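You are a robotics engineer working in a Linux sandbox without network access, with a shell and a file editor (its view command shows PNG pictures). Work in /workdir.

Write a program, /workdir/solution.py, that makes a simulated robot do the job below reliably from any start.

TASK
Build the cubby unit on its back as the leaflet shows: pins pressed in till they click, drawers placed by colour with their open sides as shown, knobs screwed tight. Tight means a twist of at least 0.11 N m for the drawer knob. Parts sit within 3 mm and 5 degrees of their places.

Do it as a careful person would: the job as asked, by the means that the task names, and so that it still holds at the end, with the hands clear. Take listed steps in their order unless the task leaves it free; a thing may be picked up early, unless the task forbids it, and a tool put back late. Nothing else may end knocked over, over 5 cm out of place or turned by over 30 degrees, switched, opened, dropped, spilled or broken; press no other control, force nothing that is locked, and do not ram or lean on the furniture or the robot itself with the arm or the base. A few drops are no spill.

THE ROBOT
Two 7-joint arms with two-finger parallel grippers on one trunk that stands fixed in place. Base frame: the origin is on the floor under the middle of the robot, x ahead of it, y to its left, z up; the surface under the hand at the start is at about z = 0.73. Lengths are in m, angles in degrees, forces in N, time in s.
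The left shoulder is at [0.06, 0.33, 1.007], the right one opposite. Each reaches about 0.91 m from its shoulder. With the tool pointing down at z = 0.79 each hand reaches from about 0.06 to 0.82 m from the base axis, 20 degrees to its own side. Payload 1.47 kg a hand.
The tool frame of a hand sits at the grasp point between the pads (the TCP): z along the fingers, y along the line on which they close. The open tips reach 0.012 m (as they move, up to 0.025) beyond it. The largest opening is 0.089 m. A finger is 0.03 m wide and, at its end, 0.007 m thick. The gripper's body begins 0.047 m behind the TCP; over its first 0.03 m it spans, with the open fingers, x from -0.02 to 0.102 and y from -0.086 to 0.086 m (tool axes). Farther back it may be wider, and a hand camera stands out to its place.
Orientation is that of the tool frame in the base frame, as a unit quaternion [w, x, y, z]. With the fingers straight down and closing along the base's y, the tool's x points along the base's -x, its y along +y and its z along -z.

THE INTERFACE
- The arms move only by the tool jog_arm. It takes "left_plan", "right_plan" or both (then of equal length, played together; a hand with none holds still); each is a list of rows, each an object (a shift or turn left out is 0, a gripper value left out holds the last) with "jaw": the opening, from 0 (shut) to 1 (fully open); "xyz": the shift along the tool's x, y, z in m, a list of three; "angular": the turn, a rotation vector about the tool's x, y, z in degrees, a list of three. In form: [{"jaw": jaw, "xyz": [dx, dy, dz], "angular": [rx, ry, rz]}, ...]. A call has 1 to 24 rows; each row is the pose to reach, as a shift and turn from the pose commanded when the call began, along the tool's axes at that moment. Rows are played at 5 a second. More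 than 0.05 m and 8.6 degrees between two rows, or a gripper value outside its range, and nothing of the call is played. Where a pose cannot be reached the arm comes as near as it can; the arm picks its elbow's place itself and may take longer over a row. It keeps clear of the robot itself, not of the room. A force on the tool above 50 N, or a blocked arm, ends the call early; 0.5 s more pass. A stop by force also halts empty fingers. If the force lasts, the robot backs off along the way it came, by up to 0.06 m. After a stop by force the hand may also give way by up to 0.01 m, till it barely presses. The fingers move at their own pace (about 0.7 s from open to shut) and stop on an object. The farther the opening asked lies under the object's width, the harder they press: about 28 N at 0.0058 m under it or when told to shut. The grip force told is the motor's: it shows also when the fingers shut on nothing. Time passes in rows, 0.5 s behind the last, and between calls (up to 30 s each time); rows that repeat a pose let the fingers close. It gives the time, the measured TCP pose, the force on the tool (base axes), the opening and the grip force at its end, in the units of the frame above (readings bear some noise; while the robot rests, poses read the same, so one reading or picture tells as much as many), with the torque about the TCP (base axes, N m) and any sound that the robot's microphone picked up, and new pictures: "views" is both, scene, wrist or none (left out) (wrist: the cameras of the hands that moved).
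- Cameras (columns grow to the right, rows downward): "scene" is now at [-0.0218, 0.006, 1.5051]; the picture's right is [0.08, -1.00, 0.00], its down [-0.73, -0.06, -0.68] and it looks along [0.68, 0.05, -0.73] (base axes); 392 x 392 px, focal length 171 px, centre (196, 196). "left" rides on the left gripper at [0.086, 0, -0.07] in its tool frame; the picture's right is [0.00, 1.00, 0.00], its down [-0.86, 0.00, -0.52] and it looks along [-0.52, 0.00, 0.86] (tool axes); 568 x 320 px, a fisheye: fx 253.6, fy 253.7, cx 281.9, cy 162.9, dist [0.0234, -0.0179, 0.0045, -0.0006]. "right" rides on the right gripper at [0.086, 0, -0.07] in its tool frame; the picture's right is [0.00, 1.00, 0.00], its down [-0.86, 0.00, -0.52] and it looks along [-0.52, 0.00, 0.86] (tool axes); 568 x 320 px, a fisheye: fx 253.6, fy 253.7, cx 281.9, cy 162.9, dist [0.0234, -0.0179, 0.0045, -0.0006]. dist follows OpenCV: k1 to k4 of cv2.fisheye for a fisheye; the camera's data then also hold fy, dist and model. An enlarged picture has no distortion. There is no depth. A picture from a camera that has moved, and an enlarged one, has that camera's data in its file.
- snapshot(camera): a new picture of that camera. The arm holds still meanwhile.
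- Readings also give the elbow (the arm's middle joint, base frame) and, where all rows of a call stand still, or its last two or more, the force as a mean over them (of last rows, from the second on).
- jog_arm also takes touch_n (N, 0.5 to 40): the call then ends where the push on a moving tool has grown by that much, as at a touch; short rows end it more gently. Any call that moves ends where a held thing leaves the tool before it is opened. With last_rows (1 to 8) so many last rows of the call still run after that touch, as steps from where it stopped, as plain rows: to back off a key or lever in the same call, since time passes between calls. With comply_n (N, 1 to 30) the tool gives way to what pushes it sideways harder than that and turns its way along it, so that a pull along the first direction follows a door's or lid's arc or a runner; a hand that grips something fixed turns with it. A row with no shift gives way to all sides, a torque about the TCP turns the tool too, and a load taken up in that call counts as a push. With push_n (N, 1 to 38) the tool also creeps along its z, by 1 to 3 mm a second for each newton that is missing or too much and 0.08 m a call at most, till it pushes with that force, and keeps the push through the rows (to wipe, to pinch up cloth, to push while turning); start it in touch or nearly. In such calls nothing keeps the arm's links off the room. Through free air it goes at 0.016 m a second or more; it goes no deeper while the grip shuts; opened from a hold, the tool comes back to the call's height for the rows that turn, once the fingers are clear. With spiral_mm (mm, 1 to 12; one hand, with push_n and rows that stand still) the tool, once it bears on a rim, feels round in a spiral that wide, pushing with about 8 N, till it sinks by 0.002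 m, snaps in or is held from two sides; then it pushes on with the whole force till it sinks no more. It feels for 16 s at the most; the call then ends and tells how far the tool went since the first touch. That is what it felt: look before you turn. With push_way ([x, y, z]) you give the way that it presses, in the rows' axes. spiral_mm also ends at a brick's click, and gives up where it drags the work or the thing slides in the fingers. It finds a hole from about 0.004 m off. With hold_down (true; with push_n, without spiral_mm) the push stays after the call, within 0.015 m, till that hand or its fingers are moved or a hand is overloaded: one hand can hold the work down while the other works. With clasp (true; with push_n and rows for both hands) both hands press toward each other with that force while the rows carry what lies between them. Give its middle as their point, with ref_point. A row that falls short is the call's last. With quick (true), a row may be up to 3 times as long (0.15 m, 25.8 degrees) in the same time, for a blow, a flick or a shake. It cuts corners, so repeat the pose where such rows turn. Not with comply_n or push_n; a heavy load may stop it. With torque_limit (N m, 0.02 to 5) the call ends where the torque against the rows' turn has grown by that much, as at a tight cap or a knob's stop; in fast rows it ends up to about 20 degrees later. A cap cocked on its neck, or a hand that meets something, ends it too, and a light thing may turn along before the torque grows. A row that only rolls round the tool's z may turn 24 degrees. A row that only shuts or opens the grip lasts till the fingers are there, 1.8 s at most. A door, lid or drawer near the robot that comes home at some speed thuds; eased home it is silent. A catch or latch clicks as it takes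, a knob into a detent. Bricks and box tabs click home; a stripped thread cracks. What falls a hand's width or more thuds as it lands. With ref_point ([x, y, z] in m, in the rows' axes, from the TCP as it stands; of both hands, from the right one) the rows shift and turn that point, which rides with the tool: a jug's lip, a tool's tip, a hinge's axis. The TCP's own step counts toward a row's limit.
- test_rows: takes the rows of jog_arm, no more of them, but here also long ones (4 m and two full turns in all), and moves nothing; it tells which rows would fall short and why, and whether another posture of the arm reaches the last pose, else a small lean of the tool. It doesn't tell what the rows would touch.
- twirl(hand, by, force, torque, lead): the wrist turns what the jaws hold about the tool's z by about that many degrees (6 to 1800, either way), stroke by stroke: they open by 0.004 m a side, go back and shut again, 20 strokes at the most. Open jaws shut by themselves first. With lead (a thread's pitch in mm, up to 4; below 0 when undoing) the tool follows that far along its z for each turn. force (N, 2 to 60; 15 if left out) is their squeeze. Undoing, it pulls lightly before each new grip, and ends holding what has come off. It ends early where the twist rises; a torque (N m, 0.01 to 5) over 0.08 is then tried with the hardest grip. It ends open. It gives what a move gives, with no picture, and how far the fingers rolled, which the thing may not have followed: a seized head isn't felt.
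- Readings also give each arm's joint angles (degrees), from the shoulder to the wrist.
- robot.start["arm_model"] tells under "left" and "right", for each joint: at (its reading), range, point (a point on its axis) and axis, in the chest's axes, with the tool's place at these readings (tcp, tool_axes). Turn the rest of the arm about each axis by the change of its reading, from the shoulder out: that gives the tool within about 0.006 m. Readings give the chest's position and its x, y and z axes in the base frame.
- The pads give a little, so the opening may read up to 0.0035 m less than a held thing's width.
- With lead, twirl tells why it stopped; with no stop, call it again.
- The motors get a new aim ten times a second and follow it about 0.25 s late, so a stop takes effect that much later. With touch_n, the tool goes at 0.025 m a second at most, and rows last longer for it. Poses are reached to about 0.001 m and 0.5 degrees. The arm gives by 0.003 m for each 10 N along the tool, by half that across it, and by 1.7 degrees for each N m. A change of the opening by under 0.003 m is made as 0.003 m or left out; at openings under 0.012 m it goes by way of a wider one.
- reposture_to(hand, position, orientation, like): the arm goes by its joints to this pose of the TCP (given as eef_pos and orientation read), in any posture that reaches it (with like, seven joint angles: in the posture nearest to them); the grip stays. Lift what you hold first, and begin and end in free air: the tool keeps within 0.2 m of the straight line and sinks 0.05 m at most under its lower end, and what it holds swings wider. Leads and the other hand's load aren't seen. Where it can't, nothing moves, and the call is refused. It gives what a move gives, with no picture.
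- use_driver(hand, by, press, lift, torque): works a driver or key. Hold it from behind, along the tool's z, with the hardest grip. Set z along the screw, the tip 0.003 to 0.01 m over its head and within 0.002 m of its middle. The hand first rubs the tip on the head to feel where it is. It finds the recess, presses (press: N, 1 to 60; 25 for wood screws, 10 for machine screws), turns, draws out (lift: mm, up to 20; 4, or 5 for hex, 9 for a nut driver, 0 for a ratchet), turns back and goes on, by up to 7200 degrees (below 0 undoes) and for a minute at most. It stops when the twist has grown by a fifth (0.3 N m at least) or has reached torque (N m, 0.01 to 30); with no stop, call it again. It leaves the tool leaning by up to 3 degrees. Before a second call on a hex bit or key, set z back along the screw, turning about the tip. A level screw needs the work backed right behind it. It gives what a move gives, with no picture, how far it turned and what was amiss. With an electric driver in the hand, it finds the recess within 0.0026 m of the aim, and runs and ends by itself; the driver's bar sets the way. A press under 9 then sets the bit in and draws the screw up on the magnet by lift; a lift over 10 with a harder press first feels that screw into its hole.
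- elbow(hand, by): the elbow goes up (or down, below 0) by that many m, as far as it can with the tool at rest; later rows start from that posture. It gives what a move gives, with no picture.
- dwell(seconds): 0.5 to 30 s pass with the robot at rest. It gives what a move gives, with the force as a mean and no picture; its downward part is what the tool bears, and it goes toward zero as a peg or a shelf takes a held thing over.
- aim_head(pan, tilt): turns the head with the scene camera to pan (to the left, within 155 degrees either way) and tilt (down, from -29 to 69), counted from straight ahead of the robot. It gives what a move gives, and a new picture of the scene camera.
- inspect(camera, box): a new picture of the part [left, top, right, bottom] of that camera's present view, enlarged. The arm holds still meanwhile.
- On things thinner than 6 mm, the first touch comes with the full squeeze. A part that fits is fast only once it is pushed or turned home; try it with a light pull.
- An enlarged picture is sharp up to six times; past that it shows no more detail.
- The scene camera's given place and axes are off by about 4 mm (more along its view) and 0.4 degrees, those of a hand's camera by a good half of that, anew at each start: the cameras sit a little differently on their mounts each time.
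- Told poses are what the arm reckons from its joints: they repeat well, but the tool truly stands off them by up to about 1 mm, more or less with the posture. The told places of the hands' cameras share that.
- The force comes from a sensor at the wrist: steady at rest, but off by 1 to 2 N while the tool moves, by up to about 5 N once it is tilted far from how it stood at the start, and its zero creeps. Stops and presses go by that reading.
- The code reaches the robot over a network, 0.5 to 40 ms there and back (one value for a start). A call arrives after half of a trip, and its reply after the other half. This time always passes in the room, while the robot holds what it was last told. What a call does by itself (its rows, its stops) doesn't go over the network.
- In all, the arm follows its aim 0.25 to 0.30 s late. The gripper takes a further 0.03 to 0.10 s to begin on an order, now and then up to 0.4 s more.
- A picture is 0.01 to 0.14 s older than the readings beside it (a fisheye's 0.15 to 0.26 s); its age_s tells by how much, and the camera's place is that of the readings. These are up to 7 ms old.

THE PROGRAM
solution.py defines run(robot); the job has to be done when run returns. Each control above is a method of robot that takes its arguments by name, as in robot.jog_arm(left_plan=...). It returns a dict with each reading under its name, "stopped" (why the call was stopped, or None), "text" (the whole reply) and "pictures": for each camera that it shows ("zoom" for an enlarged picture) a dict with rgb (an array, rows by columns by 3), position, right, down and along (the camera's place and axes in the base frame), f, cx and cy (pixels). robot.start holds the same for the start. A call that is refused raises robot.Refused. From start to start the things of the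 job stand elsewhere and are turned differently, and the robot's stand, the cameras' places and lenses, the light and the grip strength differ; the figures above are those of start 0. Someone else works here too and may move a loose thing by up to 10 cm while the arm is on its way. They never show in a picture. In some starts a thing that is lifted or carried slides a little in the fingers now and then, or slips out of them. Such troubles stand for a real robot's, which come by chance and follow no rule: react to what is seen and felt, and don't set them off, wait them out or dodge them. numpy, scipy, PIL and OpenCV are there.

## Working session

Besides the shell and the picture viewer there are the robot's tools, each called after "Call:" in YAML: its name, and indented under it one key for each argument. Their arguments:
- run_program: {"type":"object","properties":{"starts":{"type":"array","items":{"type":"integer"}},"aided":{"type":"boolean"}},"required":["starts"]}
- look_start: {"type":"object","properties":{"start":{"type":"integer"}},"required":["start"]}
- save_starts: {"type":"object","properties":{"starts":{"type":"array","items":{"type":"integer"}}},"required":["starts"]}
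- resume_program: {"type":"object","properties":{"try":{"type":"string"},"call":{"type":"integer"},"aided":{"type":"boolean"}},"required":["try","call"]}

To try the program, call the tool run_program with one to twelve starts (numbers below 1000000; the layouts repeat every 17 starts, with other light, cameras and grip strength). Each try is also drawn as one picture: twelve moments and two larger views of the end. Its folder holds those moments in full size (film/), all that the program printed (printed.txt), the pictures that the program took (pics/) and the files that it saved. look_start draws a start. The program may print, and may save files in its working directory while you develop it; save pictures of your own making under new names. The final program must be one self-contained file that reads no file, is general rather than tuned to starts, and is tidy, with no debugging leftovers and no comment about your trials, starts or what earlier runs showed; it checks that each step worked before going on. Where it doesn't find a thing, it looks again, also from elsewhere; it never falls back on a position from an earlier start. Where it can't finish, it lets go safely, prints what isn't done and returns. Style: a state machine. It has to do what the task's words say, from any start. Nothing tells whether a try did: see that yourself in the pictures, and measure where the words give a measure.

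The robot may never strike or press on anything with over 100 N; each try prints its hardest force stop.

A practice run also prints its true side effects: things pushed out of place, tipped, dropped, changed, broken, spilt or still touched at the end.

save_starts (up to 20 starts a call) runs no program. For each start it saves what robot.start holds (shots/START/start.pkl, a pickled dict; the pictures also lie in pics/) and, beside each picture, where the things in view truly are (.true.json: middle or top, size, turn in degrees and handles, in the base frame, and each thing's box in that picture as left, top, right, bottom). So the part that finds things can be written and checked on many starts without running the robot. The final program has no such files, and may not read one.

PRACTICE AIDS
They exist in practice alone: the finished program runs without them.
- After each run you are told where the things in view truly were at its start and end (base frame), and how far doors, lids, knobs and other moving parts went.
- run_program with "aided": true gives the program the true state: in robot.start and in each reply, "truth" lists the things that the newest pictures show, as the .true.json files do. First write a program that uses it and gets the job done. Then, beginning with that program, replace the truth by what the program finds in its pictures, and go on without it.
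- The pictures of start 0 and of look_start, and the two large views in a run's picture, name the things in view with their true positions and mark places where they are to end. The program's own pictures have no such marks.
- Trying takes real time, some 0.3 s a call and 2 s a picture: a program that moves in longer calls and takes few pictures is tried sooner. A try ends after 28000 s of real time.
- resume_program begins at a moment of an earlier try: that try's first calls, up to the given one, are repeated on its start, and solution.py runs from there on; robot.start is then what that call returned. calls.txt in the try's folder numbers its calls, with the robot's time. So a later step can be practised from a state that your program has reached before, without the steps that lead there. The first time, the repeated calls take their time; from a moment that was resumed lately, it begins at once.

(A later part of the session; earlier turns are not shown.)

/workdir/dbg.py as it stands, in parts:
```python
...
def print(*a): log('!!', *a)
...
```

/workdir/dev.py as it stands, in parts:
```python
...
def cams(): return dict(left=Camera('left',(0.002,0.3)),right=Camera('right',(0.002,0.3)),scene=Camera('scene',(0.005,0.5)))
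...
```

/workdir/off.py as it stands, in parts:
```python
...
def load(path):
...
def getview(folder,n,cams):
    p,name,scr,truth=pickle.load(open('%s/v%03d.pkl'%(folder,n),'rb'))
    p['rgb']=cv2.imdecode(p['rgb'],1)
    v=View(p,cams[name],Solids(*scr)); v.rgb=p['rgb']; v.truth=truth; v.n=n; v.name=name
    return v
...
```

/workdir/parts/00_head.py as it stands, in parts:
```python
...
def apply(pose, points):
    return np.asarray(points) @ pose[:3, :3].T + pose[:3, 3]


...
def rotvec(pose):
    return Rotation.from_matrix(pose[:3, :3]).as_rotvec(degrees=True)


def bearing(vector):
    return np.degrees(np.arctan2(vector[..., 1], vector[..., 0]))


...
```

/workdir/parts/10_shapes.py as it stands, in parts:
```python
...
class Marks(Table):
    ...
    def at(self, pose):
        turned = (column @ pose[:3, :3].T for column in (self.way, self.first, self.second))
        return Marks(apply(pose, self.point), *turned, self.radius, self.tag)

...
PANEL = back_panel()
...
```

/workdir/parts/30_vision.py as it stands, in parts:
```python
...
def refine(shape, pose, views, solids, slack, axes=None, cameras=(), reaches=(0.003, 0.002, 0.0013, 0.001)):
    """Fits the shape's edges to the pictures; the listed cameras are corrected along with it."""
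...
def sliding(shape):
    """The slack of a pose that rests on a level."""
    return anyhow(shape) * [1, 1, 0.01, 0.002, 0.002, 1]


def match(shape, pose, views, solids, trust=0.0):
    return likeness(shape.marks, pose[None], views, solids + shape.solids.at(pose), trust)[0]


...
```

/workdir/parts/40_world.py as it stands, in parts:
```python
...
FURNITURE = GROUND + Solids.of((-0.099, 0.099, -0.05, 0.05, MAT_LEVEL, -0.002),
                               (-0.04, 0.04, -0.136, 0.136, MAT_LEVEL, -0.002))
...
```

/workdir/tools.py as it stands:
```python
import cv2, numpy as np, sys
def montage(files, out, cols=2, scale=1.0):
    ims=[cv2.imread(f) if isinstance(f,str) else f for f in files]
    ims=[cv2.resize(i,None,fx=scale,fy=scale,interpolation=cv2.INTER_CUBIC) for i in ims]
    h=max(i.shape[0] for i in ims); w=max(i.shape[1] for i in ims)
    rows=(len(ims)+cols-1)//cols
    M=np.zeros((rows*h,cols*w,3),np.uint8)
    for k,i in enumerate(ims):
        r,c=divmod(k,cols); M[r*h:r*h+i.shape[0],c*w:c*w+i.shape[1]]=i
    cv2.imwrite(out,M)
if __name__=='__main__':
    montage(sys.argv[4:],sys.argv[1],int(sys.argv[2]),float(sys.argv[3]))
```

```bash
cd /workdir; ls runs | tail -20; python3 -c "
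import pickle,numpy as np
np.set_printoptions(suppress=True,precision=4,linewidth=200)
d=pickle.load(open('shots/0/start.pkl','rb'))
for s in ('left','right'):
    m=d['arm_model'][s]
    for k in m: print(s,k,m[k])
"; grep -h "joints" runs/015_*/log.txt | head -40
```

```text
011_start6
011_start8
011_start9
012_start14
012_start15
012_start16
013_start0
013_start7
014_start1
014_start2
014_start3
014_start4
014_start8
014_start9
015_start1
015_start10
015_start4
015_start5
015_start7
015_start9
left at [49.68, -9.16, -20.71, 117.47, -3.37, 71.14, -149.63]
left range [[-175.0, 175.0], [-116.0, 118.0], [-175.0, 175.0], [-3.0, 181.0], [-175.0, 175.0], [-95.0, 178.0], [-175.0, 175.0]]
left point [[0.06, 0.33, 0.0], [0.06, 0.33, 0.0], [0.0298, 0.3656, 0.2893], [0.0754, 0.3406, 0.2971], [0.379, 0.1683, 0.2595], [0.379, 0.1683, 0.2595], [0.4446, 0.1299, 0.1625]]
left axis [[0.0, 0.0, -1.0], [0.7625, 0.647, 0.0], [0.103, -0.1213, -0.9873], [0.4873, 0.8714, -0.0563], [-0.8168, 0.4777, 0.3234], [0.5046, 0.8633, -0.0007], [0.0005, 0.0006, 1.0]]
left slides [False, False, False, False, False, False, False]
left tcp [0.4445, 0.1298, 0.0127]
left tool_axes [[-1.0, -0.0011, 0.0005], [-0.0011, 1.0, -0.0006], [-0.0005, -0.0006, -1.0]]
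right at [87.42, -43.1, -58.81, 125.38, -36.16, 82.25, -137.29]
right range [[-175.0, 175.0], [-116.0, 118.0], [-175.0, 175.0], [-3.0, 181.0], [-175.0, 175.0], [-95.0, 178.0], [-175.0, 175.0]]
right point [[0.06, -0.33, 0.0], [0.06, -0.33, 0.0], [0.051, -0.53, 0.214], [0.0967, -0.5122, 0.2325], [0.3834, -0.31, 0.2486], [0.3834, -0.31, 0.2486], [0.4393, -0.2585, 0.1516]]
right axis [[0.0, 0.0, 1.0], [-0.999, 0.0451, 0.0], [-0.0308, -0.6825, 0.7302], [-0.4892, 0.6474, 0.5845], [0.7285, 0.6717, -0.1342], [-0.6779, 0.7352, -0.0003], [0.0006, 0.0002, -1.0]]
right slides [False, False, False, False, False, False, False]
right tcp [0.4394, -0.2584, 0.0018]
right tool_axes [[-1.0, 0.0006, -0.0006], [0.0006, 1.0, 0.0002], [0.0006, 0.0002, -1.0]]
 176.1   joints [96.4, 52.4, -65.3, 89.5, 44.1, 54.4, 25.3] elbow [  79.8   81.1 1169.2]
 196.4   joints [159.7, -35.0, -118.7, 102.1, -34.3, 63.5, 52.6] elbow [ 253.1  352.1 1232.7]
 173.3   joints [87.5, 25.4, -70.5, 121.3, 30.3, 39.7, -0.3] elbow [ 114.9 -191.  1263.9]
 203.0   joints [166.0, -44.0, -121.3, 88.2, -39.8, 70.6, 51.4] elbow [ 287.1  340.  1198.9]
 228.5   joints [169.7, -70.4, -101.6, 66.1, -58.2, 75.8, -37.9] elbow [ 344.   328.9 1095. ]
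 176.2   joints [60.4, 39.7, -26.2, 77.3, 17.4, 66.0, 32.8] elbow [ 191.   146.8 1202. ]
 202.8   joints [50.7, 18.1, -27.9, 109.1, 10.9, 55.4, 18.2] elbow [ 165.   240.9 1271.2]
 224.1   joints [40.9, 37.0, -13.4, 78.4, 8.7, 65.5, -63.3] elbow [ 232.  197. 1210.]
 251.7   joints [30.0, 24.9, 5.4, 96.4, -2.3, 58.2, -54.0] elbow [ 205.9  240.2 1251. ]
 343.6   joints [73.9, 44.7, -56.8, 80.5, 48.8, 64.6, -48.6] elbow [ 165.  -124.1 1195. ]
 380.3   joints [71.9, 54.6, -79.2, 84.0, 53.5, 86.0, -6.8] elbow [ 184.9 -114.  1169. ]
 413.6   joints [93.5, 51.2, -74.1, 83.8, 49.6, 81.3, -41.5] elbow [  96.   -90.1 1180. ]
 441.6   joints [108.3, 34.0, -90.8, 117.3, 37.4, 67.6, -58.1] elbow [  59.1 -159.  1250. ]
 491.2   joints [69.1, 47.8, -52.0, 76.4, 36.9, 74.4, 17.0] elbow [ 183.9  122.  1180.1]
 172.1   joints [86.0, 35.0, -54.9, 97.9, 31.3, 63.1, 22.1] elbow [ 115.9  140.9 1230. ]
 192.4   joints [80.5, 7.6, -58.9, 125.4, 8.2, 50.4, 16.9] elbow [ 114.9  273.1 1294.1]
 214.2   joints [60.0, 27.0, -36.1, 99.0, 17.9, 60.0, -71.8] elbow [ 172.1  197.9 1248.9]
 281.5   joints [29.3, 12.5, 3.1, 114.7, 0.3, 52.7, -56.3] elbow [ 158.1  271.  1281.9]
 168.8   joints [86.9, 30.4, -45.7, 98.9, 24.0, 60.3, 33.1] elbow [ 107.   151.8 1240.8]
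 189.5   joints [81.3, 0.6, -50.3, 129.5, 0.4, 49.9, 30.7] elbow [ 105.   300.1 1299.9]
 214.8   joints [60.2, 21.9, -26.9, 103.7, 11.8, 57.0, -61.8] elbow [ 156.9  208.9 1261. ]
 311.1   joints [49.4, 9.2, -9.9, 119.9, 4.2, 48.8, -53.1] elbow [ 129.9  262.1 1287.9]
 331.6   joints [52.5, 2.5, -6.8, 127.3, 0.8, 49.9, -44.9] elbow [ 104.2  282.  1297. ]
 365.8   joints [82.5, 50.9, -72.7, 82.0, 61.9, 87.1, 68.2] elbow [ 141.1 -101.9 1180. ]
 431.0   joints [101.4, 48.8, -92.8, 111.9, 50.4, 76.1, -7.2] elbow [  68.1 -105.  1202. ]
 459.2   joints [103.9, 58.2, -90.8, 95.3, 67.7, 99.5, 39.3] elbow [  51.   -75.9 1162. ]
 175.5   joints [64.7, -15.3, -45.4, 145.3, -29.1, 34.5, 41.4] elbow [  75.9 -383.9 1299.1]
 205.1   joints [80.2, 26.1, -49.6, 105.4, 23.5, 59.1, 21.0] elbow [ 127.   179.2 1254.9]
 230.3   joints [56.5, 43.5, -24.5, 69.9, 17.5, 70.1, -58.3] elbow [ 209.1  145.  1187.1]
 258.7   joints [27.1, 32.3, 22.9, 87.7, -13.6, 62.6, -36.9] elbow [ 226.1  222.  1229.2]
 286.8   joints [24.8, 25.1, 28.5, 99.9, -13.1, 58.4, -32.1] elbow [ 199.7  238.1 1252.7]
 312.1   joints [162.6, -46.8, -108.2, 88.9, -44.0, 75.4, -32.4] elbow [ 289.1 -350.  1196.1]
 347.6   joints [68.8, 18.5, -60.3, 109.7, 18.7, 62.5, 60.8] elbow [ 144.9 -237.  1277. ]
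 376.9   joints [99.8, 12.6, -61.7, 114.7, 13.3, 60.1, 31.9] elbow [  91.  -234.8 1287.9]
 429.3   joints [87.3, -26.5, -62.0, 132.9, -25.1, 64.2, 40.6] elbow [ 100.9 -440.7 1280. ]
 473.4   joints [91.0, -13.8, -27.4, 156.8, -72.3, 73.0, 143.1] elbow [  85.  -354.  1303.1]
```

```bash
cd /workdir; grep -E "test_rows|reposture" runs/015_start1/log.txt | cut -c1-330 | head -24; ls runs/015_start1 | grep -v pkl; head -c 1500 runs/015_start1/calls.txt
```

```text
   0.0    #1 test_rows {} left hand would fall short: row 7, 8 (row 7: the arm would meet the robot's body; short by 0.017 m and 87.0 degrees; another posture of the arm reaches the last pose) [] tcp [ 370.5  126.6 1077.2] w88.8
   5.0    #3 reposture_to {'like': [61.0, -22.8, -22.3, 119.4, -8.6, 81.9, -0.3112134396332067]}  [] tcp [ 299.9  500.  1157.6] w88.8
   6.2    #6 test_rows {} right hand would fall short: row 7, 8 (row 7: the arm would meet the robot's body; short by 0.011 m and 88.0 degrees; another posture of the arm reaches the last pose) [] tcp [ 299.3  500.  1079.4] w88.8
  11.3    #8 reposture_to {'like': [72.9, -47.1, -39.4, 123.9, -27.8, 95.2, -0.3112134396332067]}  [] tcp [ 299.6  500.  1079.4] w88.8
  12.5    #14 test_rows {} left hand would fall short: row 6, 7 (row 6: joint 7 at its end (1 is at the shoulder); short by 0.013 m and 34.0 degrees; another posture of the arm reaches the last pos [] tcp [-236.9  543.2  325.3] w88.8
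  17.2    #16 reposture_to {'like': [61.0, -22.8, -22.3, 119.4, -8.6, 81.9, -105.9246722506544]}  [] tcp [-58.6 -30.1 299.1] w88.8
  38.5    #35 test_rows {} left hand would fall short: row 6, 7 (row 6: the arm would meet the robot's body; short by 0.033 m and 84.0 degrees; another posture of the arm reaches the last pose) [] tcp [-0.6  0.3 60.1] w88.8
  43.6    #37 reposture_to {'like': [61.0, -22.8, -22.3, 119.4, -8.6, 81.9, -0.3112134396332067]}  [] tcp [-236.9  543.6  326.1] w88.8
  44.6    #40 test_rows {} right hand would fall short: row 6, 7 (row 6: joint 7 at its end (1 is at the shoulder); short by 0.01 m and 31.0 degrees; another posture of the arm reaches the last pos [] tcp [-240.3 -456.3  325.6] w88.8
  48.8    #42 reposture_to {'like': [72.9, -47.1, -39.4, 123.9, -27.8, 95.2, -105.09386613850995]}  [] tcp [-53.6  37.3 300. ] w88.8
 130.0    #98 test_rows {} right hand would fall short: row 6, 7 (row 6: joint 7 at its end (1 is at the shoulder); short by 0.008 m and 27.0 degrees; another posture of the arm reaches the last po [] tcp [-241.3 -450.5  326. ] w88.8
 137.5    #100 reposture_to {'like': [72.9, -47.1, -39.4, 123.9, -27.8, 95.2, -97.9693545912051]}  [] tcp [-154.3   37.1  319.9] w88.8
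 207.0    #165 test_rows {} left hand would fall short: row 3, 4, 5 (row 3: joint 1 at its end (1 is at the shoulder); short by 0.02 m and 0.0 degrees; another posture of the arm reaches the last po [] tcp [ 91.7 301.3 140.8] w12.0
 208.2 !! FIT: reposture_to was refused: it found no way there; nothing moved
 209.0    #170 test_rows {} left hand would fall short: row 6, 7, 8 (row 6: joint 1 at its end (1 is at the shoulder); short by 0.026 m and 125.0 degrees; another posture of the arm reaches the last [] tcp [ 91.7 301.2 237.7] w12.0
 209.9 !! FIT: reposture_to was refused: it found no way there; nothing moved
 210.7    #175 test_rows {} left hand would fall short: row 3, 4, 5 (row 3: joint 1 at its end (1 is at the shoulder); short by 0.02 m and 0.0 degrees; another posture of the arm reaches the last po [] tcp [ 91.5 301.3 239.3] w12.0
 211.6 !! FIT: reposture_to was refused: it found no way there; nothing moved
 212.4    #180 test_rows {} left hand would fall short: row 6, 7, 8 (row 6: joint 1 at its end (1 is at the shoulder); short by 0.028 m and 134.0 degrees; another posture of the arm reaches the last [] tcp [ 92.1 301.2 241.5] w12.0
 213.3 !! FIT: reposture_to was refused: it found no way there; nothing moved
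calls.txt
film
film.png
log.txt
pics
printed.txt
solution.py
1 0.0 s test_rows
2 1.0 s jog_arm
3 5.0 s reposture_to
4 5.0 s test_rows
5 6.2 s jog_arm
6 6.2 s test_rows
7 7.2 s jog_arm
8 11.3 s reposture_to
9 11.3 s test_rows
10 12.5 s jog_arm
11 12.5 s inspect
12 12.8 s inspect
13 13.0 s inspect
14 13.0 s test_rows
15 13.8 s jog_arm
16 17.2 s reposture_to
17 17.2 s test_rows
18 18.4 s jog_arm
19 18.4 s inspect
20 18.4 s test_rows
21 22.0 s jog_arm
22 22.0 s inspect
23 22.1 s test_rows
24 25.6 s jog_arm
25 25.6 s inspect
26 25.7 s test_rows
27 28.0 s jog_arm
28 28.0 s inspect
29 28.1 s test_rows
30 33.3 s jog_arm
31 33.3 s inspect
32 33.3 s test_rows
33 38.5 s jog_arm
34 38.5 s inspect
35 38.6 s test_rows
36 39.7 s jog_arm
37 43.6 s reposture_to
38 43.6 s test_rows
39 44.6 s jog_arm
40 44.6 s test_rows
41 45.4 s jog_arm
42 48.8 s reposture_to
43 48.9 s test_rows
44 50.0 s jog_arm
45 50.0 s inspect
46 50.1 s test_rows
47 53.8 s jog_arm
48 53.8 s inspect
49 53.9 s test_rows
50 57.4 s jog_arm
51 57.4 s inspect
52 57.5 s test_rows
53 59.9 s jog_arm
54 59.9 s inspect
55 59.9 s test_rows
56 65.1 s jog_arm
57 65.1 s inspect
58 65.2 s test_rows
59 70.3 s jog_arm
60 70.3 s inspect
61 71.7 s test_rows
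62 72.8 s jog_arm
63 75.0 s jog_arm
64 75.0 s inspect
65 75.0 s test_rows
66 78.8 s jog_arm
67 78.8 s inspect
68 78.8 s test_rows
69 82.6 s jog_arm
70 82.6 s inspect
71 82.6 s test_rows
72 85.6 s jog_arm
73 85.6 s inspect
74 95.4 s test_rows
75 100.1 s jog_arm
76 100.1 s inspect
77 100.2 s test_rows
78 103.9 s jog_arm
79 103.9 s inspect
80 104.0 s t
```

```bash
cd /workdir; grep -vE "test_rows|reposture|joints|    \+|update|SURVEY|CALIB|FIND|READ" runs/015_start4/log.txt | cut -c1-230 | head -90
```

```text
  71.1 [540.   -0.5 754. ] ['green', 'blue', 'yellow', 'red']
 147.1 STEP 0 side panel left [-148.5  270.3   66. ] y90 t0.0 lean 0 roll -79 g [ 0.   0.  -4.1] w12 FIT 0.4 cpu 0.2
 147.1 PICK #112
 152.7   confirm side panel [31] True 0.49>0.59 d [0.9 1.4 0. ] rot 0.0 [-147.6  271.7   66. ] y90 t0.0 ERR[ 0.5  0.1 -0. ] ty0.0 tt0
 159.8   confirm side panel [32] True 0.32>0.38 d [ 0.7 -0.4  0.2] rot 3.8 [-146.9  271.7  153.3] y90 t3.6 ERR[0.1 2.3 1.7] ty0.0 tt0
 159.8   leg FIT [   0. -100.   70.] y180 t0.0 0.4
 159.8 FIT #122
 165.0   confirm side panel [33, 34] True 0.41>0.50 d [0.2 0.7 0.5] rot 3.0 [ -0.3 -99.6  95.9] y180 t3.2 ERR[-1.6  1.1  2.2] ty90.0 tt4
 167.6    #128 jog_arm {'touch_n': 12} stopped in row 4 (left hand): touch [] tcp [   0.  -102.3   74. ] w12.0
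 172.9    #129 jog_arm {'push_n': 10, 'spiral_mm': 4} stopped in row 4 (left hand): it sank and bears again, or is held from two sides [] tcp [ -2.4 -99.1  66. ] w12.0
 176.2   confirm side panel [35, 36] True 0.47>0.53 d [-0.1  1.1  0.4] rot 0.0 [ -0.  -98.9  70.4] y180 t0.0 ERR[ 0.7 -0.4  0.4] ty90.0 tt0
 176.2 STEP 1 side panel left [-87.8 270.4  66. ] y90 t0.0 lean 0 roll -81 g [ 0.   0.  -4.1] w12 FIT 0.0 cpu 0.0
 176.2 PICK #134
 179.6   confirm side panel [37] True 0.53>0.62 d [0.8 0.9 0. ] rot 0.0 [-87.  271.4  66. ] y90 t0.0 ERR[ 1.1  0.2 -0. ] ty0.0 tt0
 186.7   confirm side panel [38] True 0.32>0.46 d [0.7 0.6 0.7] rot 0.2 [-86.  272.3 153.7] y90 t0.2 ERR[1.  0.2 0.7] ty0.0 tt1
 186.7   leg FIT [  0. 100.  70.] y180 t0.0 0.0
 186.7 FIT #144
 191.0   confirm side panel [39, 40] True 0.46>0.49 d [0.6 0.1 0.6] rot 0.3 [  1.2 100.6  96.3] y180 t0.7 ERR[-0.2  0.3  1.5] ty90.0 tt0
 193.6    #150 jog_arm {'touch_n': 12} stopped in row 4 (left hand): touch [] tcp [ 0.3 98.4 73.4] w12.0
 199.1    #151 jog_arm {'push_n': 10, 'spiral_mm': 4} stopped in row 4 (left hand): it sank and bears again, or is held from two sides [] tcp [ -0.1 100.9  65.3] w12.0
 202.8   confirm side panel [41, 42] True 0.47>0.59 d [-0.2  1.5  0.4] rot 0.6 [ -0.2 101.5  70.4] y-180 t0.6 ERR[ 0.4 -0.   0.7] ty90.0 tt0
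 202.8 STEP 2 shelf board left [ 32.1 300.6  58. ] y90 t0.0 lean 0 roll -86 g [ 0.   0.  -4.1] w12 FIT 0.0 cpu 0.2
 202.8 PICK #156
 206.3   confirm shelf board [43] True 0.51>0.66 d [1.3 0.5 0. ] rot 0.0 [ 33.4 301.   58. ] y90 t0.0 ERR[ 1.3  0.8 -0. ] ty-90.0 tt0
 213.3   confirm shelf board [44] True 0.34>0.52 d [0.5 0.2 0. ] rot 2.8 [ 34.1 300.7 144.5] y90 t3.0 ERR[ 0.9  2.3 -0.5] ty-90.0 tt0
 213.3   leg FIT [64.  0. 70.] y90 t0.0 0.0
 213.3 FIT #166
 216.4   confirm shelf board [45, 46] True 0.44>0.53 d [0.1 0.2 0.3] rot 2.9 [ 64.    0.2 158.4] y90 t2.7 ERR[ 0.   0.5 -0.5] ty-90.0 tt3
 224.1   confirm shelf board [47, 48] True 0.61>0.61 d [0. 0. 0.] rot 0.0 [64.  0. 70.] y90 t0.0 ERR[ 0. -0. -0.] ty-90.0 tt0
 224.1 STEP 3 shelf board left [ 91.9 300.5  58. ] y-90 t0.0 lean 0 roll 93 g [ 0.   0.  -4.1] w12 FIT 0.0 cpu 0.0
 224.1 PICK #176
 230.2   confirm shelf board [49] True 0.50>0.71 d [-1.3 -0.7  0. ] rot 0.0 [ 90.6 299.8  58. ] y-90 t0.0 ERR[-1.5 -0.  -0. ] ty-90.0 tt0
 237.8   confirm shelf board [50] True 0.39>0.55 d [-0.4 -5.2  1.4] rot 2.8 [ 89.7 294.9 146.5] y-90 t2.4 ERR[-0.3 -6.5  1.5] ty-90.0 tt0
 237.8   leg FIT [ 0.  0. 70.] y90 t0.0 0.0
 237.8 FIT #189
 244.1   confirm shelf board [51, 52] True 0.40>0.56 d [ 0.3 -3.7 -1.5] rot 2.2 [  0.6  -4.  156.9] y90 t1.9 ERR[ 0.6  0.3 -0.1] ty90.0 tt2
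 251.7   confirm shelf board [53, 54] True 0.60>0.61 d [ 0.2 -0.1  0.4] rot 0.3 [ 0.2 -0.1 70.4] y90 t0.3 ERR[ 1.1 -0.4  0.4] ty90.0 tt0
 251.7 STEP 4 shelf board left [-27.8 300.7  58. ] y-90 t0.0 lean 0 roll 94 g [ 0.   0.  -4.1] w12 FIT 0.0 cpu 0.0
 251.7 PICK #202
 257.8   confirm shelf board [55] True 0.54>0.72 d [-1.3 -0.1  0. ] rot 0.0 [-29.1 300.6  58. ] y-90 t0.0 ERR[-1.2 -0.1 -0. ] ty-90.0 tt0
 264.8   confirm shelf board [56] True 0.38>0.51 d [-0.1 -0.6 -1.2] rot 4.3 [-29.  299.7 143. ] y-90 t4.5 ERR[-0.3 -3.7 -0.9] ty-90.0 tt0
 264.8   leg FIT [-64.   0.  70.] y90 t0.0 0.0
 264.8 FIT #215
 271.3   confirm shelf board [57, 58] True 0.46>0.59 d [-0.2 -0.5 -2. ] rot 4.5 [-64.5   0.1 156.2] y90 t4.8 ERR[-0.6 -0.8  2.3] ty90.0 tt4
 275.8    #224 jog_arm {'touch_n': 12} stopped in row 14 (left hand): touch [] tcp [-63.8  -0.3  93.5] w12.0
 294.5    #225 jog_arm {'push_n': 10, 'spiral_mm': 4}  [] tcp [-63.7   2.2  70.2] w12.0
 298.2 !! FIT: the left hand did not get there: None
 298.2 RECOVER #228
 311.2 FASTEN #240
 319.2    #243 jog_arm {'touch_n': 28} stopped in row 14 (right hand): touch [] tcp [-63.9  -0.1  94.6] w0.0
 321.1   confirm shelf board [63, 64] True 0.47>0.63 d [2.4 1.4 1. ] rot 0.5 [-61.6   1.3  71. ] y90 t0.5 ERR[ 1.1 -0.7  1. ] ty90.0 tt0
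 321.1 STEP 5 locking pin right [-215.6 -355.3   36. ] y-0 t0.0 lean 15 roll 81 g [-2.7 -4.7 14.3] w16 FIT 1.1 cpu 0.9
 321.1 PICK #247
 325.6   confirm locking pin [65] True 0.31>0.63 d [-1.1  1.3 -0. ] rot 0.0 [-216.6 -354.    36. ] y-0 t0.0 
 332.9   confirm locking pin [66] True 0.34>0.45 d [ 0.7  0.7 -0.1] rot 0.1 [-215.7 -353.9  123.5] y-0 t0.1 
 332.9   leg FIT [ 64. 100.  96.] y-0 t0.0 1.1
 332.9 FIT #257
 337.0   confirm locking pin [67, 68] True 0.28>0.31 d [-0.6 -0.3 -0.1] rot 0.5 [ 63.4 100.  136.8] y-0 t0.6 
 337.0   confirm shelf board [67] True 0.18>0.30 d [ 1.1 -0.  -0. ] rot 0.0 [65.1 -0.  70. ] y90 t0.0 ERR[ 0.1 -1.  -0. ] ty-90.0 tt0
 343.6 FASTEN #265
 355.1    #270 jog_arm {'touch_n': 28} stopped in row 18 (left hand): touch ['heard: snap'] tcp [ 66.2 100.2 106.9] w0.0
 357.0   confirm locking pin [69, 70] True 0.47>0.47 d [0. 0. 0.] rot 0.0 [ 65.4 100.   82. ] y-0 t0.0 
 357.0 STEP 6 locking pin right [-236.4 -225.1   24. ] y-0 t0.0 lean 0 roll -83 g [0. 0. 9.] w16 FIT 1.0 cpu 0.7
 357.0 PICK #274
 363.2   confirm locking pin [71] True 0.21>0.45 d [-0.4  2.4  0. ] rot 0.0 [-236.8 -222.7   24. ] y-0 t0.0 ERR[-0.2  1.1 -0. ] ty-83.0 tt0
 370.4   confirm locking pin [72] True 0.27>0.35 d [ 0.4 -0.6 -0.8] rot 0.2 [-237.  -223.8  110. ] y-0 t0.3 ERR[-0.3  0.  -0. ] ty-83.0 tt0
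 370.4   leg FIT [  64.8 -100.    96. ] y60 t0.0 1.0
 370.4 FIT #286
 373.7   confirm locking pin [73, 74] True 0.38>0.43 d [ 0.2  0.3 -0. ] rot 1.0 [  66.  -100.   136.6] y-0 t0.9 ERR[-0.2 -1.   0.7] ty-23.0 tt0
 373.7   confirm shelf board [73] True 0.27>0.45 d [-0.9 -0.4  0. ] rot 0.0 [64.2 -0.5 70. ] y90 t0.0 ERR[-0.7 -0.5 -0. ] ty-90.0 tt0
 380.3 FASTEN #294
 385.7    #297 jog_arm {'touch_n': 28} stopped in row 18 (right hand): touch ['heard: snap'] tcp [  64.6 -100.5  106.8] w0.0
 387.6   confirm locking pin [75, 76] True 0.42>0.50 d [ 0.5 -0.1 -0.2] rot 0.2 [  64.2 -100.5   81.8] y-0 t0.2 ERR[-0.1 -0.6 -0.2] ty-23.0 tt0
 387.6 STEP 7 locking pin right [-202.7 -247.2   36. ] y-0 t0.0 lean 0 roll -16 g [0. 0. 9.] w16 FIT 1.4 cpu 0.6
 387.6 PICK #301
 390.6   confirm locking pin [77] True 0.24>0.47 d [ 0.4  1.6 -0. ] rot 0.0 [-202.3 -245.6   36. ] y-0 t0.0 ERR[ 0.5  0.5 -0. ] ty178.0 tt0
 397.7   confirm locking pin [78] True 0.33>0.38 d [-0.3  0.   0.4] rot 0.3 [-202.6 -245.9  123.5] y-0 t0.4 ERR[ 0.1  0.2 -0.5] ty178.0 tt1
 397.7   leg FIT [-61.2 101.3  96. ] y60 t0.0 1.4
 397.7 FIT #311
 401.0   confirm locking pin [79, 80] True 0.41>0.42 d [-0.1 -0.1  0.2] rot 0.1 [-60.9 101.6 137.2] y-0 t0.2 ERR[ 0.4 -0.4  0.1] ty-122.0 tt1
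 401.0   confirm shelf board [79] True 0.57>0.57 d [0. 0. 0.] rot 0.0 [-61.6   1.3  71. ] y90 t0.5 ERR[ 1.1 -0.7  1. ] ty90.0 tt0
 404.0    #317 jog_arm {'touch_n': 7} stopped in row 6 (right hand): touch [] tcp [-60.1 101.9 126.6] w16.0
 406.8    #319 jog_arm {'touch_n': 7} stopped in row 6 (right hand): touch [] tcp [-58.8 101.9 126.8] w16.0
 413.6 FASTEN #323
 418.9    #326 jog_arm {'touch_n': 28} stopped in row 18 (right hand): touch ['heard: snap'] tcp [-60.7 102.1 106.8] w0.0
 420.8   confirm locking pin [81, 82] True 0.51>0.58 d [ 0.3  0.3 -0.2] rot 0.5 [-60.9 101.7  81.8] y-0 t0.5 ERR[ 1.4 -0.2 -0.2] ty-124.0 tt1
 420.8 STEP 8 locking pin right [-197.7 -311.2   36. ] y-0 t0.0 lean 0 roll -3 g [0. 0. 9.] w16 FIT 1.1 cpu 0.6
 420.8 PICK #330
 424.3   confirm locking pin [83] True 0.26>0.43 d [-0.3  1.3  0. ] rot 0.0 [-198.1 -309.8   36. ] y-0 t0.0 
 431.5   confirm locking pin [84] True 0.30>0.39 d [-0.8 -0.   0.7] rot 0.8 [-198.6 -309.9  123.8] y-0 t0.6 
```

```bash
cd /workdir; cat > t11.py <<'E'
from off import *
for st in (4,1,5,7,9,10):
    f='runs/015_start%d'%st
    w,views,d=load(sorted(glob.glob(f+'/u*.pkl'))[0]); cams=d['cams']
    print('start',st,'origin',w.origin[:3,3]*1e3,'yaw %.2f'%bearing(w.origin[:3,0]))
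    for k,c in cams.items(): print('  ',k,(c.mount[:3,3]*1e3).round(1),rotvec(c.mount).round(2).tolist())
    for n in range(2,15):
        v=getview(f,n,cams)
        p=refine(PANEL,w.origin,[v],FURNITURE.at(w.origin),sliding(PANEL)*3)
        q=inv(w.origin)@p
        tr=[t for t in v.truth or [] if 'back' in t['name']]
        print('   v',n,v.name,'eye',(apply(inv(w.origin),v.eye)*1e3).round(0),'d',(q[:2,3]*1e3).round(1),'yaw %.2f'%bearing(q[:3,0]),'m %.2f'%match(PANEL,p,[v],FURNITURE.at(p)), tr[0]['centre'] if tr and n==2 else '')
E
python3 t11.py
```

```text
start 4 origin [540.   -0.5 754. ] yaw 0.41
   scene [ 2.3 -6.2 -2.7] [-0.1, -0.01, -0.22]
   left [-1.3  0.5 -0.6] [0.18, 0.27, -0.24]
   right [-0.2 -0.2  4.1] [0.14, 0.06, -0.16]
   v 2 scene eye [-558.   -3.  760.] d [-0.  0.] yaw -0.02 m 0.65 
   v 3 left eye [-141.  -78.  278.] d [-2.2  0. ] yaw 0.12 m 0.69 
   v 4 left eye [ 93. -90. 235.] d [-0.4 -0. ] yaw -0.08 m 0.70 
   v 5 left eye [ 87. 135. 279.] d [-0.1  0.4] yaw 0.03 m 0.69 
   v 6 left eye [  3.  89. 131.] d [-1.1  0.6] yaw 0.10 m 0.68 
   v 7 left eye [ 68. -44. 131.] d [-0.2  1.4] yaw 0.06 m 0.62 
   v 8 left eye [-80. -34. 132.] d [-0.4  0.2] yaw 0.19 m 0.63 
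   v 9 right eye [-138.   82.  275.] d [ 0.9 -0.8] yaw -0.12 m 0.64 
   v 10 right eye [ 91.  95. 232.] d [ 0.8 -0.2] yaw -0.02 m 0.66 
   v 11 right eye [  87. -128.  275.] d [ 0.7 -0.9] yaw 0.01 m 0.65 
   v 12 right eye [  3. -81. 127.] d [0.1 0.4] yaw 0.00 m 0.62 
   v 13 right eye [ 66.  51. 127.] d [0.1 0.4] yaw -0.13 m 0.59 
   v 14 right eye [-78.  39. 127.] d [ 0.4 -0.1] yaw 0.01 m 0.61 
start 1 origin [540.1 -49.1 754.1] yaw 0.11
   scene [ 1.1 -2.9  7.3] [0.01, 0.29, -0.17]
   left [1.2 0.8 5.9] [-0.14, -0.14, -0.21]
   right [ 1.   3.5 -1.3] [-0.09, 0.03, -0.02]
   v 2 scene eye [-559.   38.  742.] d [-0. -0.] yaw -0.00 m 0.63 
   v 3 left eye [-140.  -62.  274.] d [-0.1  0.5] yaw -0.02 m 0.70 
   v 4 left eye [ 69. -72. 298.] d [ 0.4 -0. ] yaw -0.02 m 0.69 
   v 5 left eye [ 95. 130. 274.] d [ 0.  -0.2] yaw -0.08 m 0.71 
   v 6 left eye [ 11.  89. 126.] d [-0.3 -0.1] yaw 0.04 m 0.66 
   v 7 left eye [ 63. -44. 126.] d [-0.2  0.2] yaw 0.13 m 0.65 
   v 8 left eye [-78. -22. 126.] d [-0.1  0.2] yaw -0.03 m 0.61 
   v 9 right eye [-132.   96.  281.] d [0. 0.] yaw 0.04 m 0.63 
   v 10 right eye [100.  93. 238.] d [0.1 0. ] yaw -0.18 m 0.69 
   v 11 right eye [  79. -130.  281.] d [ 0.1 -0.1] yaw 0.08 m 0.61 
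   v 12 right eye [ -2. -77. 133.] d [-0.   0.2] yaw 0.08 m 0.61 
   v 13 right eye [ 70.  49. 134.] d [-0.2 -0.5] yaw 0.01 m 0.57 
   v 14 right eye [-74.  49. 134.] d [ 0.  -0.3] yaw -0.01 m 0.60 
start 5 origin [489.5  49.6 754.1] yaw 0.05
   scene [ 1.3 -4.9  3.5] [-0.2, 0.23, -0.38]
   left [-0.2  1.9  0.8] [-0.0, 0.06, -0.11]
   right [ 2.6 -1.3  0.9] [0.04, -0.35, 0.24]
   v 2 scene eye [-512.  -49.  741.] d [-0.  0.] yaw -0.01 m 0.64 
   v 3 left eye [-137.  -78.  278.] d [-0.1 -1. ] yaw 0.08 m 0.63 
   v 4 left eye [ 113. -102.  279.] d [-0.1 -0.1] yaw -0.03 m 0.63 
   v 5 left eye [ 82. 138. 278.] d [ 0.1 -0.9] yaw -0.02 m 0.55 
   v 6 left eye [  0.  88. 130.] d [ 0.2 -0.2] yaw 0.07 m 0.59 
   v 7 left eye [ 67. -40. 131.] d [ 0.1 -0.3] yaw 0.01 m 0.55 
   v 8 left eye [-78. -34. 131.] d [ 0.8 -0.2] yaw 0.12 m 0.54 
   v 9 right eye [-150.   70.  277.] d [0.1 0.1] yaw 0.04 m 0.63 
   v 10 right eye [ 67.  90. 301.] d [0.1 0.5] yaw 0.03 m 0.72 
   v 11 right eye [ 102. -116.  276.] d [-0.2  0.2] yaw -0.04 m 0.64 
   v 12 right eye [ 13. -80. 130.] d [-0.1  0.6] yaw 0.06 m 0.57 
   v 13 right eye [ 62.  61. 130.] d [-0.3  0.9] yaw -0.07 m 0.63 
   v 14 right eye [-84.  34. 129.] d [-0.   0.3] yaw 0.15 m 0.63 
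start 7 origin [440.    0.8 753.9] yaw -0.04
   scene [ 2.2 -3.4  0.1] [-0.24, 0.09, -0.17]
   left [ 2.1  0.5 -2.2] [0.17, -0.07, -0.1]
   right [-1.9 -0.5 -1.8] [-0.19, -0.21, 0.22]
   v 2 scene eye [-469.   -4.  740.] d [-0. -0.] yaw -0.01 m 0.69 
   v 3 left eye [-145.  -60.  279.] d [-0.4  0. ] yaw 0.02 m 0.65 
   v 4 left eye [ 103. -121.  280.] d [-0.1  0.4] yaw -0.04 m 0.70 
   v 5 left eye [108. 126. 279.] d [0.2 0.1] yaw -0.02 m 0.68 
   v 6 left eye [ 21.  89. 132.] d [-0.  -0.1] yaw 0.06 m 0.62 
   v 7 left eye [ 67. -53. 133.] d [0.  0.1] yaw 0.08 m 0.64 
   v 8 left eye [-80. -23. 132.] d [0.1 0.3] yaw 0.01 m 0.60 
   v 9 right eye [-147.   67.  279.] d [ 0.  -0.2] yaw -0.00 m 0.67 
   v 10 right eye [101. 131. 279.] d [ 0.3 -0. ] yaw -0.00 m 0.72 
   v 11 right eye [ 109. -115.  280.] d [ 0.1 -0.2] yaw -0.02 m 0.67 
   v 12 right eye [ 20. -80. 131.] d [-0.  -0.1] yaw -0.04 m 0.58 
   v 13 right eye [ 66.  63. 132.] d [-0.3 -0.1] yaw -0.04 m 0.66 
   v 14 right eye [-81.  31. 132.] d [ 0.1 -0.2] yaw 0.04 m 0.64 
start 9 origin [ 491.4 -100.2  754. ] yaw 0.23
   scene [ 0.4 -5.4  8.7] [0.27, -0.22, -0.06]
   left [0.3 0.6 3.9] [0.04, 0.11, -0.22]
   right [-2.3  1.1  0.7] [0.4, 0.04, -0.33]
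   v 2 scene eye [-503.   81.  752.] d [-0.  0.] yaw -0.01 m 0.65 
   v 3 left eye [-162.  -50.  274.] d [0.5 0.2] yaw -0.11 m 0.70 
   v 4 left eye [ 45. -89. 298.] d [0.3 0. ] yaw 0.06 m 0.70 
   v 5 left eye [100. 108. 276.] d [1.1 0. ] yaw -0.18 m 0.68 
   v 6 left eye [ 10.  80. 127.] d [0.5 0.1] yaw -0.18 m 0.67 
   v 7 left eye [ 43. -60. 127.] d [0.1 0.4] yaw -0.16 m 0.67 
   v 8 left eye [-95. -20. 127.] d [0.2 0.5] yaw -0.15 m 0.59 
   v 9 right eye [-143.   92.  279.] d [-0.6 -0.3] yaw -0.09 m 0.65 
   v 10 right eye [108. 101. 278.] d [-0.4  0.1] yaw 0.11 m 0.69 
   v 11 right eye [  63. -138.  278.] d [-0.5 -0.5] yaw 0.13 m 0.67 
   v 12 right eye [-14. -85. 130.] d [-1.  0.] yaw -0.11 m 0.66 
   v 13 right eye [ 58.  43. 131.] d [-1.9 -0.1] yaw 0.06 m 0.60 
   v 14 right eye [-88.  42. 131.] d [-1.2 -0.1] yaw 0.01 m 0.62 
start 10 origin [589.5 -50.8 754. ] yaw 0.30
   scene [ 0.  -4.4 -2. ] [-0.5, 0.02, 0.37]
   left [0.7 3.  0.1] [0.15, 0.05, -0.02]
   right [-3.5  2.   7. ] [-0.05, -0.11, 0.01]
   v 2 scene eye [-613.   50.  749.] d [-0. -0.] yaw 0.02 m 0.63 
   v 3 left eye [-132.  -76.  279.] d [0.3 0.1] yaw 0.09 m 0.69 
   v 4 left eye [ 69. -63. 256.] d [-0.2  0.3] yaw -0.06 m 0.66 
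   v 5 left eye [ 84. 108. 237.] d [0.4 0.8] yaw 0.12 m 0.70 
   v 6 left eye [ 15.  84. 132.] d [-0.8  0.8] yaw 0.06 m 0.63 
   v 7 left eye [ 73. -49. 132.] d [-0.6  0.9] yaw 0.06 m 0.61 
   v 8 left eye [-69. -34. 132.] d [-0.2  0.1] yaw 0.03 m 0.61 
   v 9 right eye [-117.   91.  273.] d [ 0.2 -0.6] yaw -0.03 m 0.70 
   v 10 right eye [ 88.  65. 296.] d [ 0.3 -0.2] yaw -0.01 m 0.73 
   v 11 right eye [  80. -136.  274.] d [ 0.2 -0.4] yaw 0.01 m 0.70 
   v 12 right eye [  6. -81. 126.] d [-0.1 -0.2] yaw 0.05 m 0.69 
   v 13 right eye [ 76.  39. 125.] d [-0.4 -0.3] yaw -0.06 m 0.67 
   v 14 right eye [-63.  40. 125.] d [-0.2  0. ] yaw 0.09 m 0.61 
```

```bash
cd /workdir; cat t8.py; python3 t8.py runs/015_start4 33 45 49 51
```

```text
from off import *
from tools import montage
# t8.py run c-number ... : draw confirm
run=sys.argv[1]; L=[]
for n in sys.argv[2:]:
    w,views,d=load('runs/%s/c%03d.pkl'%(run,int(n))); part=w.parts[d['part']]; before=part.pose
    sol=w.solids(part)
    e=likeness(part.shape.marks[part.shape.marks.tag<0],before[None],views,sol+part.shape.solids.at(before)) if 0 else 0
    ok=w.confirm(part,views,d['axes'])
    cm=part.shape.marks[part.shape.marks.tag>=0]
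    print(n,part.shape.name,ok,'%.2f %.2f'%tuple(match(part.shape,p,views,sol,.65) for p in (before,part.pose)),'col %.2f'%likeness(cm,part.pose[None],views,sol+part.solids,.65)[0],pstr(w,part.pose),terr(part,views)[1])
    draw(views,[(part.shape,before),(part.shape,part.pose)],w,out='tmp/b.png',cols=1,scale=.8)
    im=cv2.imread('tmp/b.png'); L+=[im[k:k+512] for k in range(0,len(im),512)]
montage(L,'tmp/a.png',3)Traceback (most recent call last):
  File "/workdir/t8.py", line 6, in <module>
    w,views,d=load('runs/%s/c%03d.pkl'%(run,int(n))); part=w.parts[d['part']]; before=part.pose
              ~~~~^^^^^^^^^^^^^^^^^^^^^^^^^^^^^^^^^^
  File "/workdir/off.py", line 8, in load
    d=pickle.load(open(path,'rb')); folder=os.path.dirname(path)
                  ~~~~^^^^^^^^^^^
FileNotFoundError: [Errno 2] No such file or directory: 'runs/runs/015_start4/c033.pkl'
```

```bash
cd /workdir; python3 t8.py 015_start4 33 45 51; grep -n -A14 "STEP 9" runs/015_start{4,9,10}/log.txt | grep -vE "test_rows|reposture|joints" | cut -d/ -f2- | cut -c1-220
```

```text
33 side panel True 0.41 0.50 col 0.81 [ -0.3 -99.6  95.9] y180 t3.2 ERR[-1.6  0.1  2.2] ty90.0 tt4
45 shelf board True 0.44 0.53 col 0.89 [ 64.    0.2 158.4] y90 t2.7 ERR[ 0.   0.5 -0.5] ty-90.0 tt3
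51 shelf board True 0.40 0.56 col 0.90 [  0.6  -4.  156.9] y90 t1.9 ERR[ 0.6  0.3 -0.1] ty90.0 tt2
015_start4/log.txt:158: 448.5 STEP 9 divider left [-160.4   95.8   66. ] y-89 t0.0 lean 0 roll -52 g [ 0.   0.  -4.1] w12 FIT 0.0 cpu 0.1
015_start4/log.txt-159- 448.5 PICK #355
015_start4/log.txt-160- 456.5   confirm divider [89] True 0.47>0.62 d [1.1 1.7 0. ] rot 0.0 [-159.3   97.5   66. ] y-90 t0.0 ERR[0.  0.9 0. ] ty0.0 tt0
015_start4/log.txt-161- 463.7   confirm divider [90] True 0.43>0.55 d [ 0.7  0.8 -0.2] rot 0.3 [-158.4   97.5  153.7] y-90 t0.1 ERR[-0.1  0.8 -0.3] ty0.0 tt0
015_start4/log.txt-162- 463.7   leg FIT [ 32.  -33.3  70. ] y-0 t0.0 0.0
015_start4/log.txt-163- 463.7 FIT #367
015_start4/log.txt-164- 467.8   confirm divider [91, 92] True 0.47>0.55 d [-1.1  0.3  0.1] rot 1.3 [ 30.6 -33.9 165.7] y0 t1.0 ERR[-1.6 -0.3  0.8] ty90.0 tt1
015_start4/log.txt-165- 473.0    #373 jog_arm {'touch_n': 10} stopped in row 18 (left hand): touch [] tcp [ 32.7 -35.7  74.7] w12.0
015_start4/log.txt-166- 487.9    #374 jog_arm {'push_n': 10, 'spiral_mm': 4} stopped in row 4 (left hand): it sank and bears again, or is held from two sides [] tcp [ 32.  -35.   65.7] w12.0
015_start4/log.txt-168- 491.2   confirm divider [93, 94] True 0.61>0.76 d [0.  0.8 1.9] rot 1.8 [ 32.  -32.5  71.9] y0 t1.8 ERR[-1.  -0.9  2. ] ty91.0 tt0
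015_start4/log.txt-169- 491.2 STEP 10 divider right [-160.   -94.2   66. ] y90 t0.0 lean 0 roll 54 g [ 0.   0.  -4.1] w12 FIT 0.0 cpu 0.1
015_start4/log.txt-170- 491.2 PICK #379
015_start4/log.txt-171- 499.3   confirm divider [95] True 0.54>0.56 d [-0.   0.4 -0. ] rot 0.0 [-160.   -93.8   66. ] y90 t0.0 ERR[ 0.7 -0.4 -0. ] ty0.0 tt0
015_start4/log.txt-172- 506.3   confirm divider [96] True 0.49>0.52 d [ 0.  -0.  -0.7] rot 2.0 [-160.6  -93.6  152.9] y90 t2.0 ERR[ 0.2 -1.5  0.1] ty0.0 tt0
--
015_start9/log.txt:166: 481.7 STEP 9 divider right [-159.4   95.4   66. ] y-89 t0.0 lean 0 roll 41 g [ 0.   0.  -4.1] w12 FIT 0.1 cpu 0.1
015_start9/log.txt-167- 481.7 PICK #379
015_start9/log.txt-168- 486.2   confirm divider [93] True 0.42>0.66 d [-1.5 -0.   0. ] rot 0.0 [-161.    95.4   66. ] y-89 t0.0 ERR[ 0.1 -0.5  0. ] ty0.0 tt0
015_start9/log.txt-169- 493.4   confirm divider [94] True 0.42>0.53 d [-0.  -2.   0.4] rot 0.5 [-160.8   93.6  153.5] y-90 t0.3 ERR[ 0.2 -1.5  0.6] ty1.0 tt0
015_start9/log.txt-170- 493.4   leg FIT [ 32.  -33.3  70. ] y180 t0.0 0.1
015_start9/log.txt-171- 493.4 FIT #389
015_start9/log.txt-172- 497.5   confirm divider [95, 96] True 0.40>0.40 d [0. 0. 0.] rot 0.0 [ 32.4 -33.2 166.3] y-180 t0.2 ERR[-2.  -0.4  0.3] ty-90.0 tt0
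015_start9/log.txt-173- 500.2    #395 jog_arm {'touch_n': 10} stopped in row 5 (right hand): touch [] tcp [ 34.4 -33.2 135.3] w11.9
015_start9/log.txt-174- 517.4    #396 jog_arm {'push_n': 10, 'spiral_mm': 4}  [] tcp [ 35.6 -37.8 132.3] w11.9
015_start9/log.txt-175- 518.5    #397 jog_arm {'touch_n': 10} stopped in row 3 (right hand): touch [] tcp [ 35.3 -37.2 131.2] w11.9
015_start9/log.txt-176- 535.6    #398 jog_arm {'push_n': 10, 'spiral_mm': 4}  [] tcp [ 36.6 -35.  129.5] w11.9
015_start9/log.txt-177- 536.7    #399 jog_arm {'touch_n': 10} stopped in row 3 (right hand): touch [] tcp [ 36.2 -34.7 129.3] w11.9
015_start9/log.txt-178- 536.7 !! FIT: the divider does not go in
015_start9/log.txt-179- 536.7 RECOVER #399
015_start9/log.txt-180- 538.2   confirm divider [97] True 0.53>0.53 d [0. 0. 0.] rot 0.0 [ 34.4 -35.2 154.1] y-179 t1.8 ERR[-3.   0.1 -2.6] ty-89.0 tt12
```

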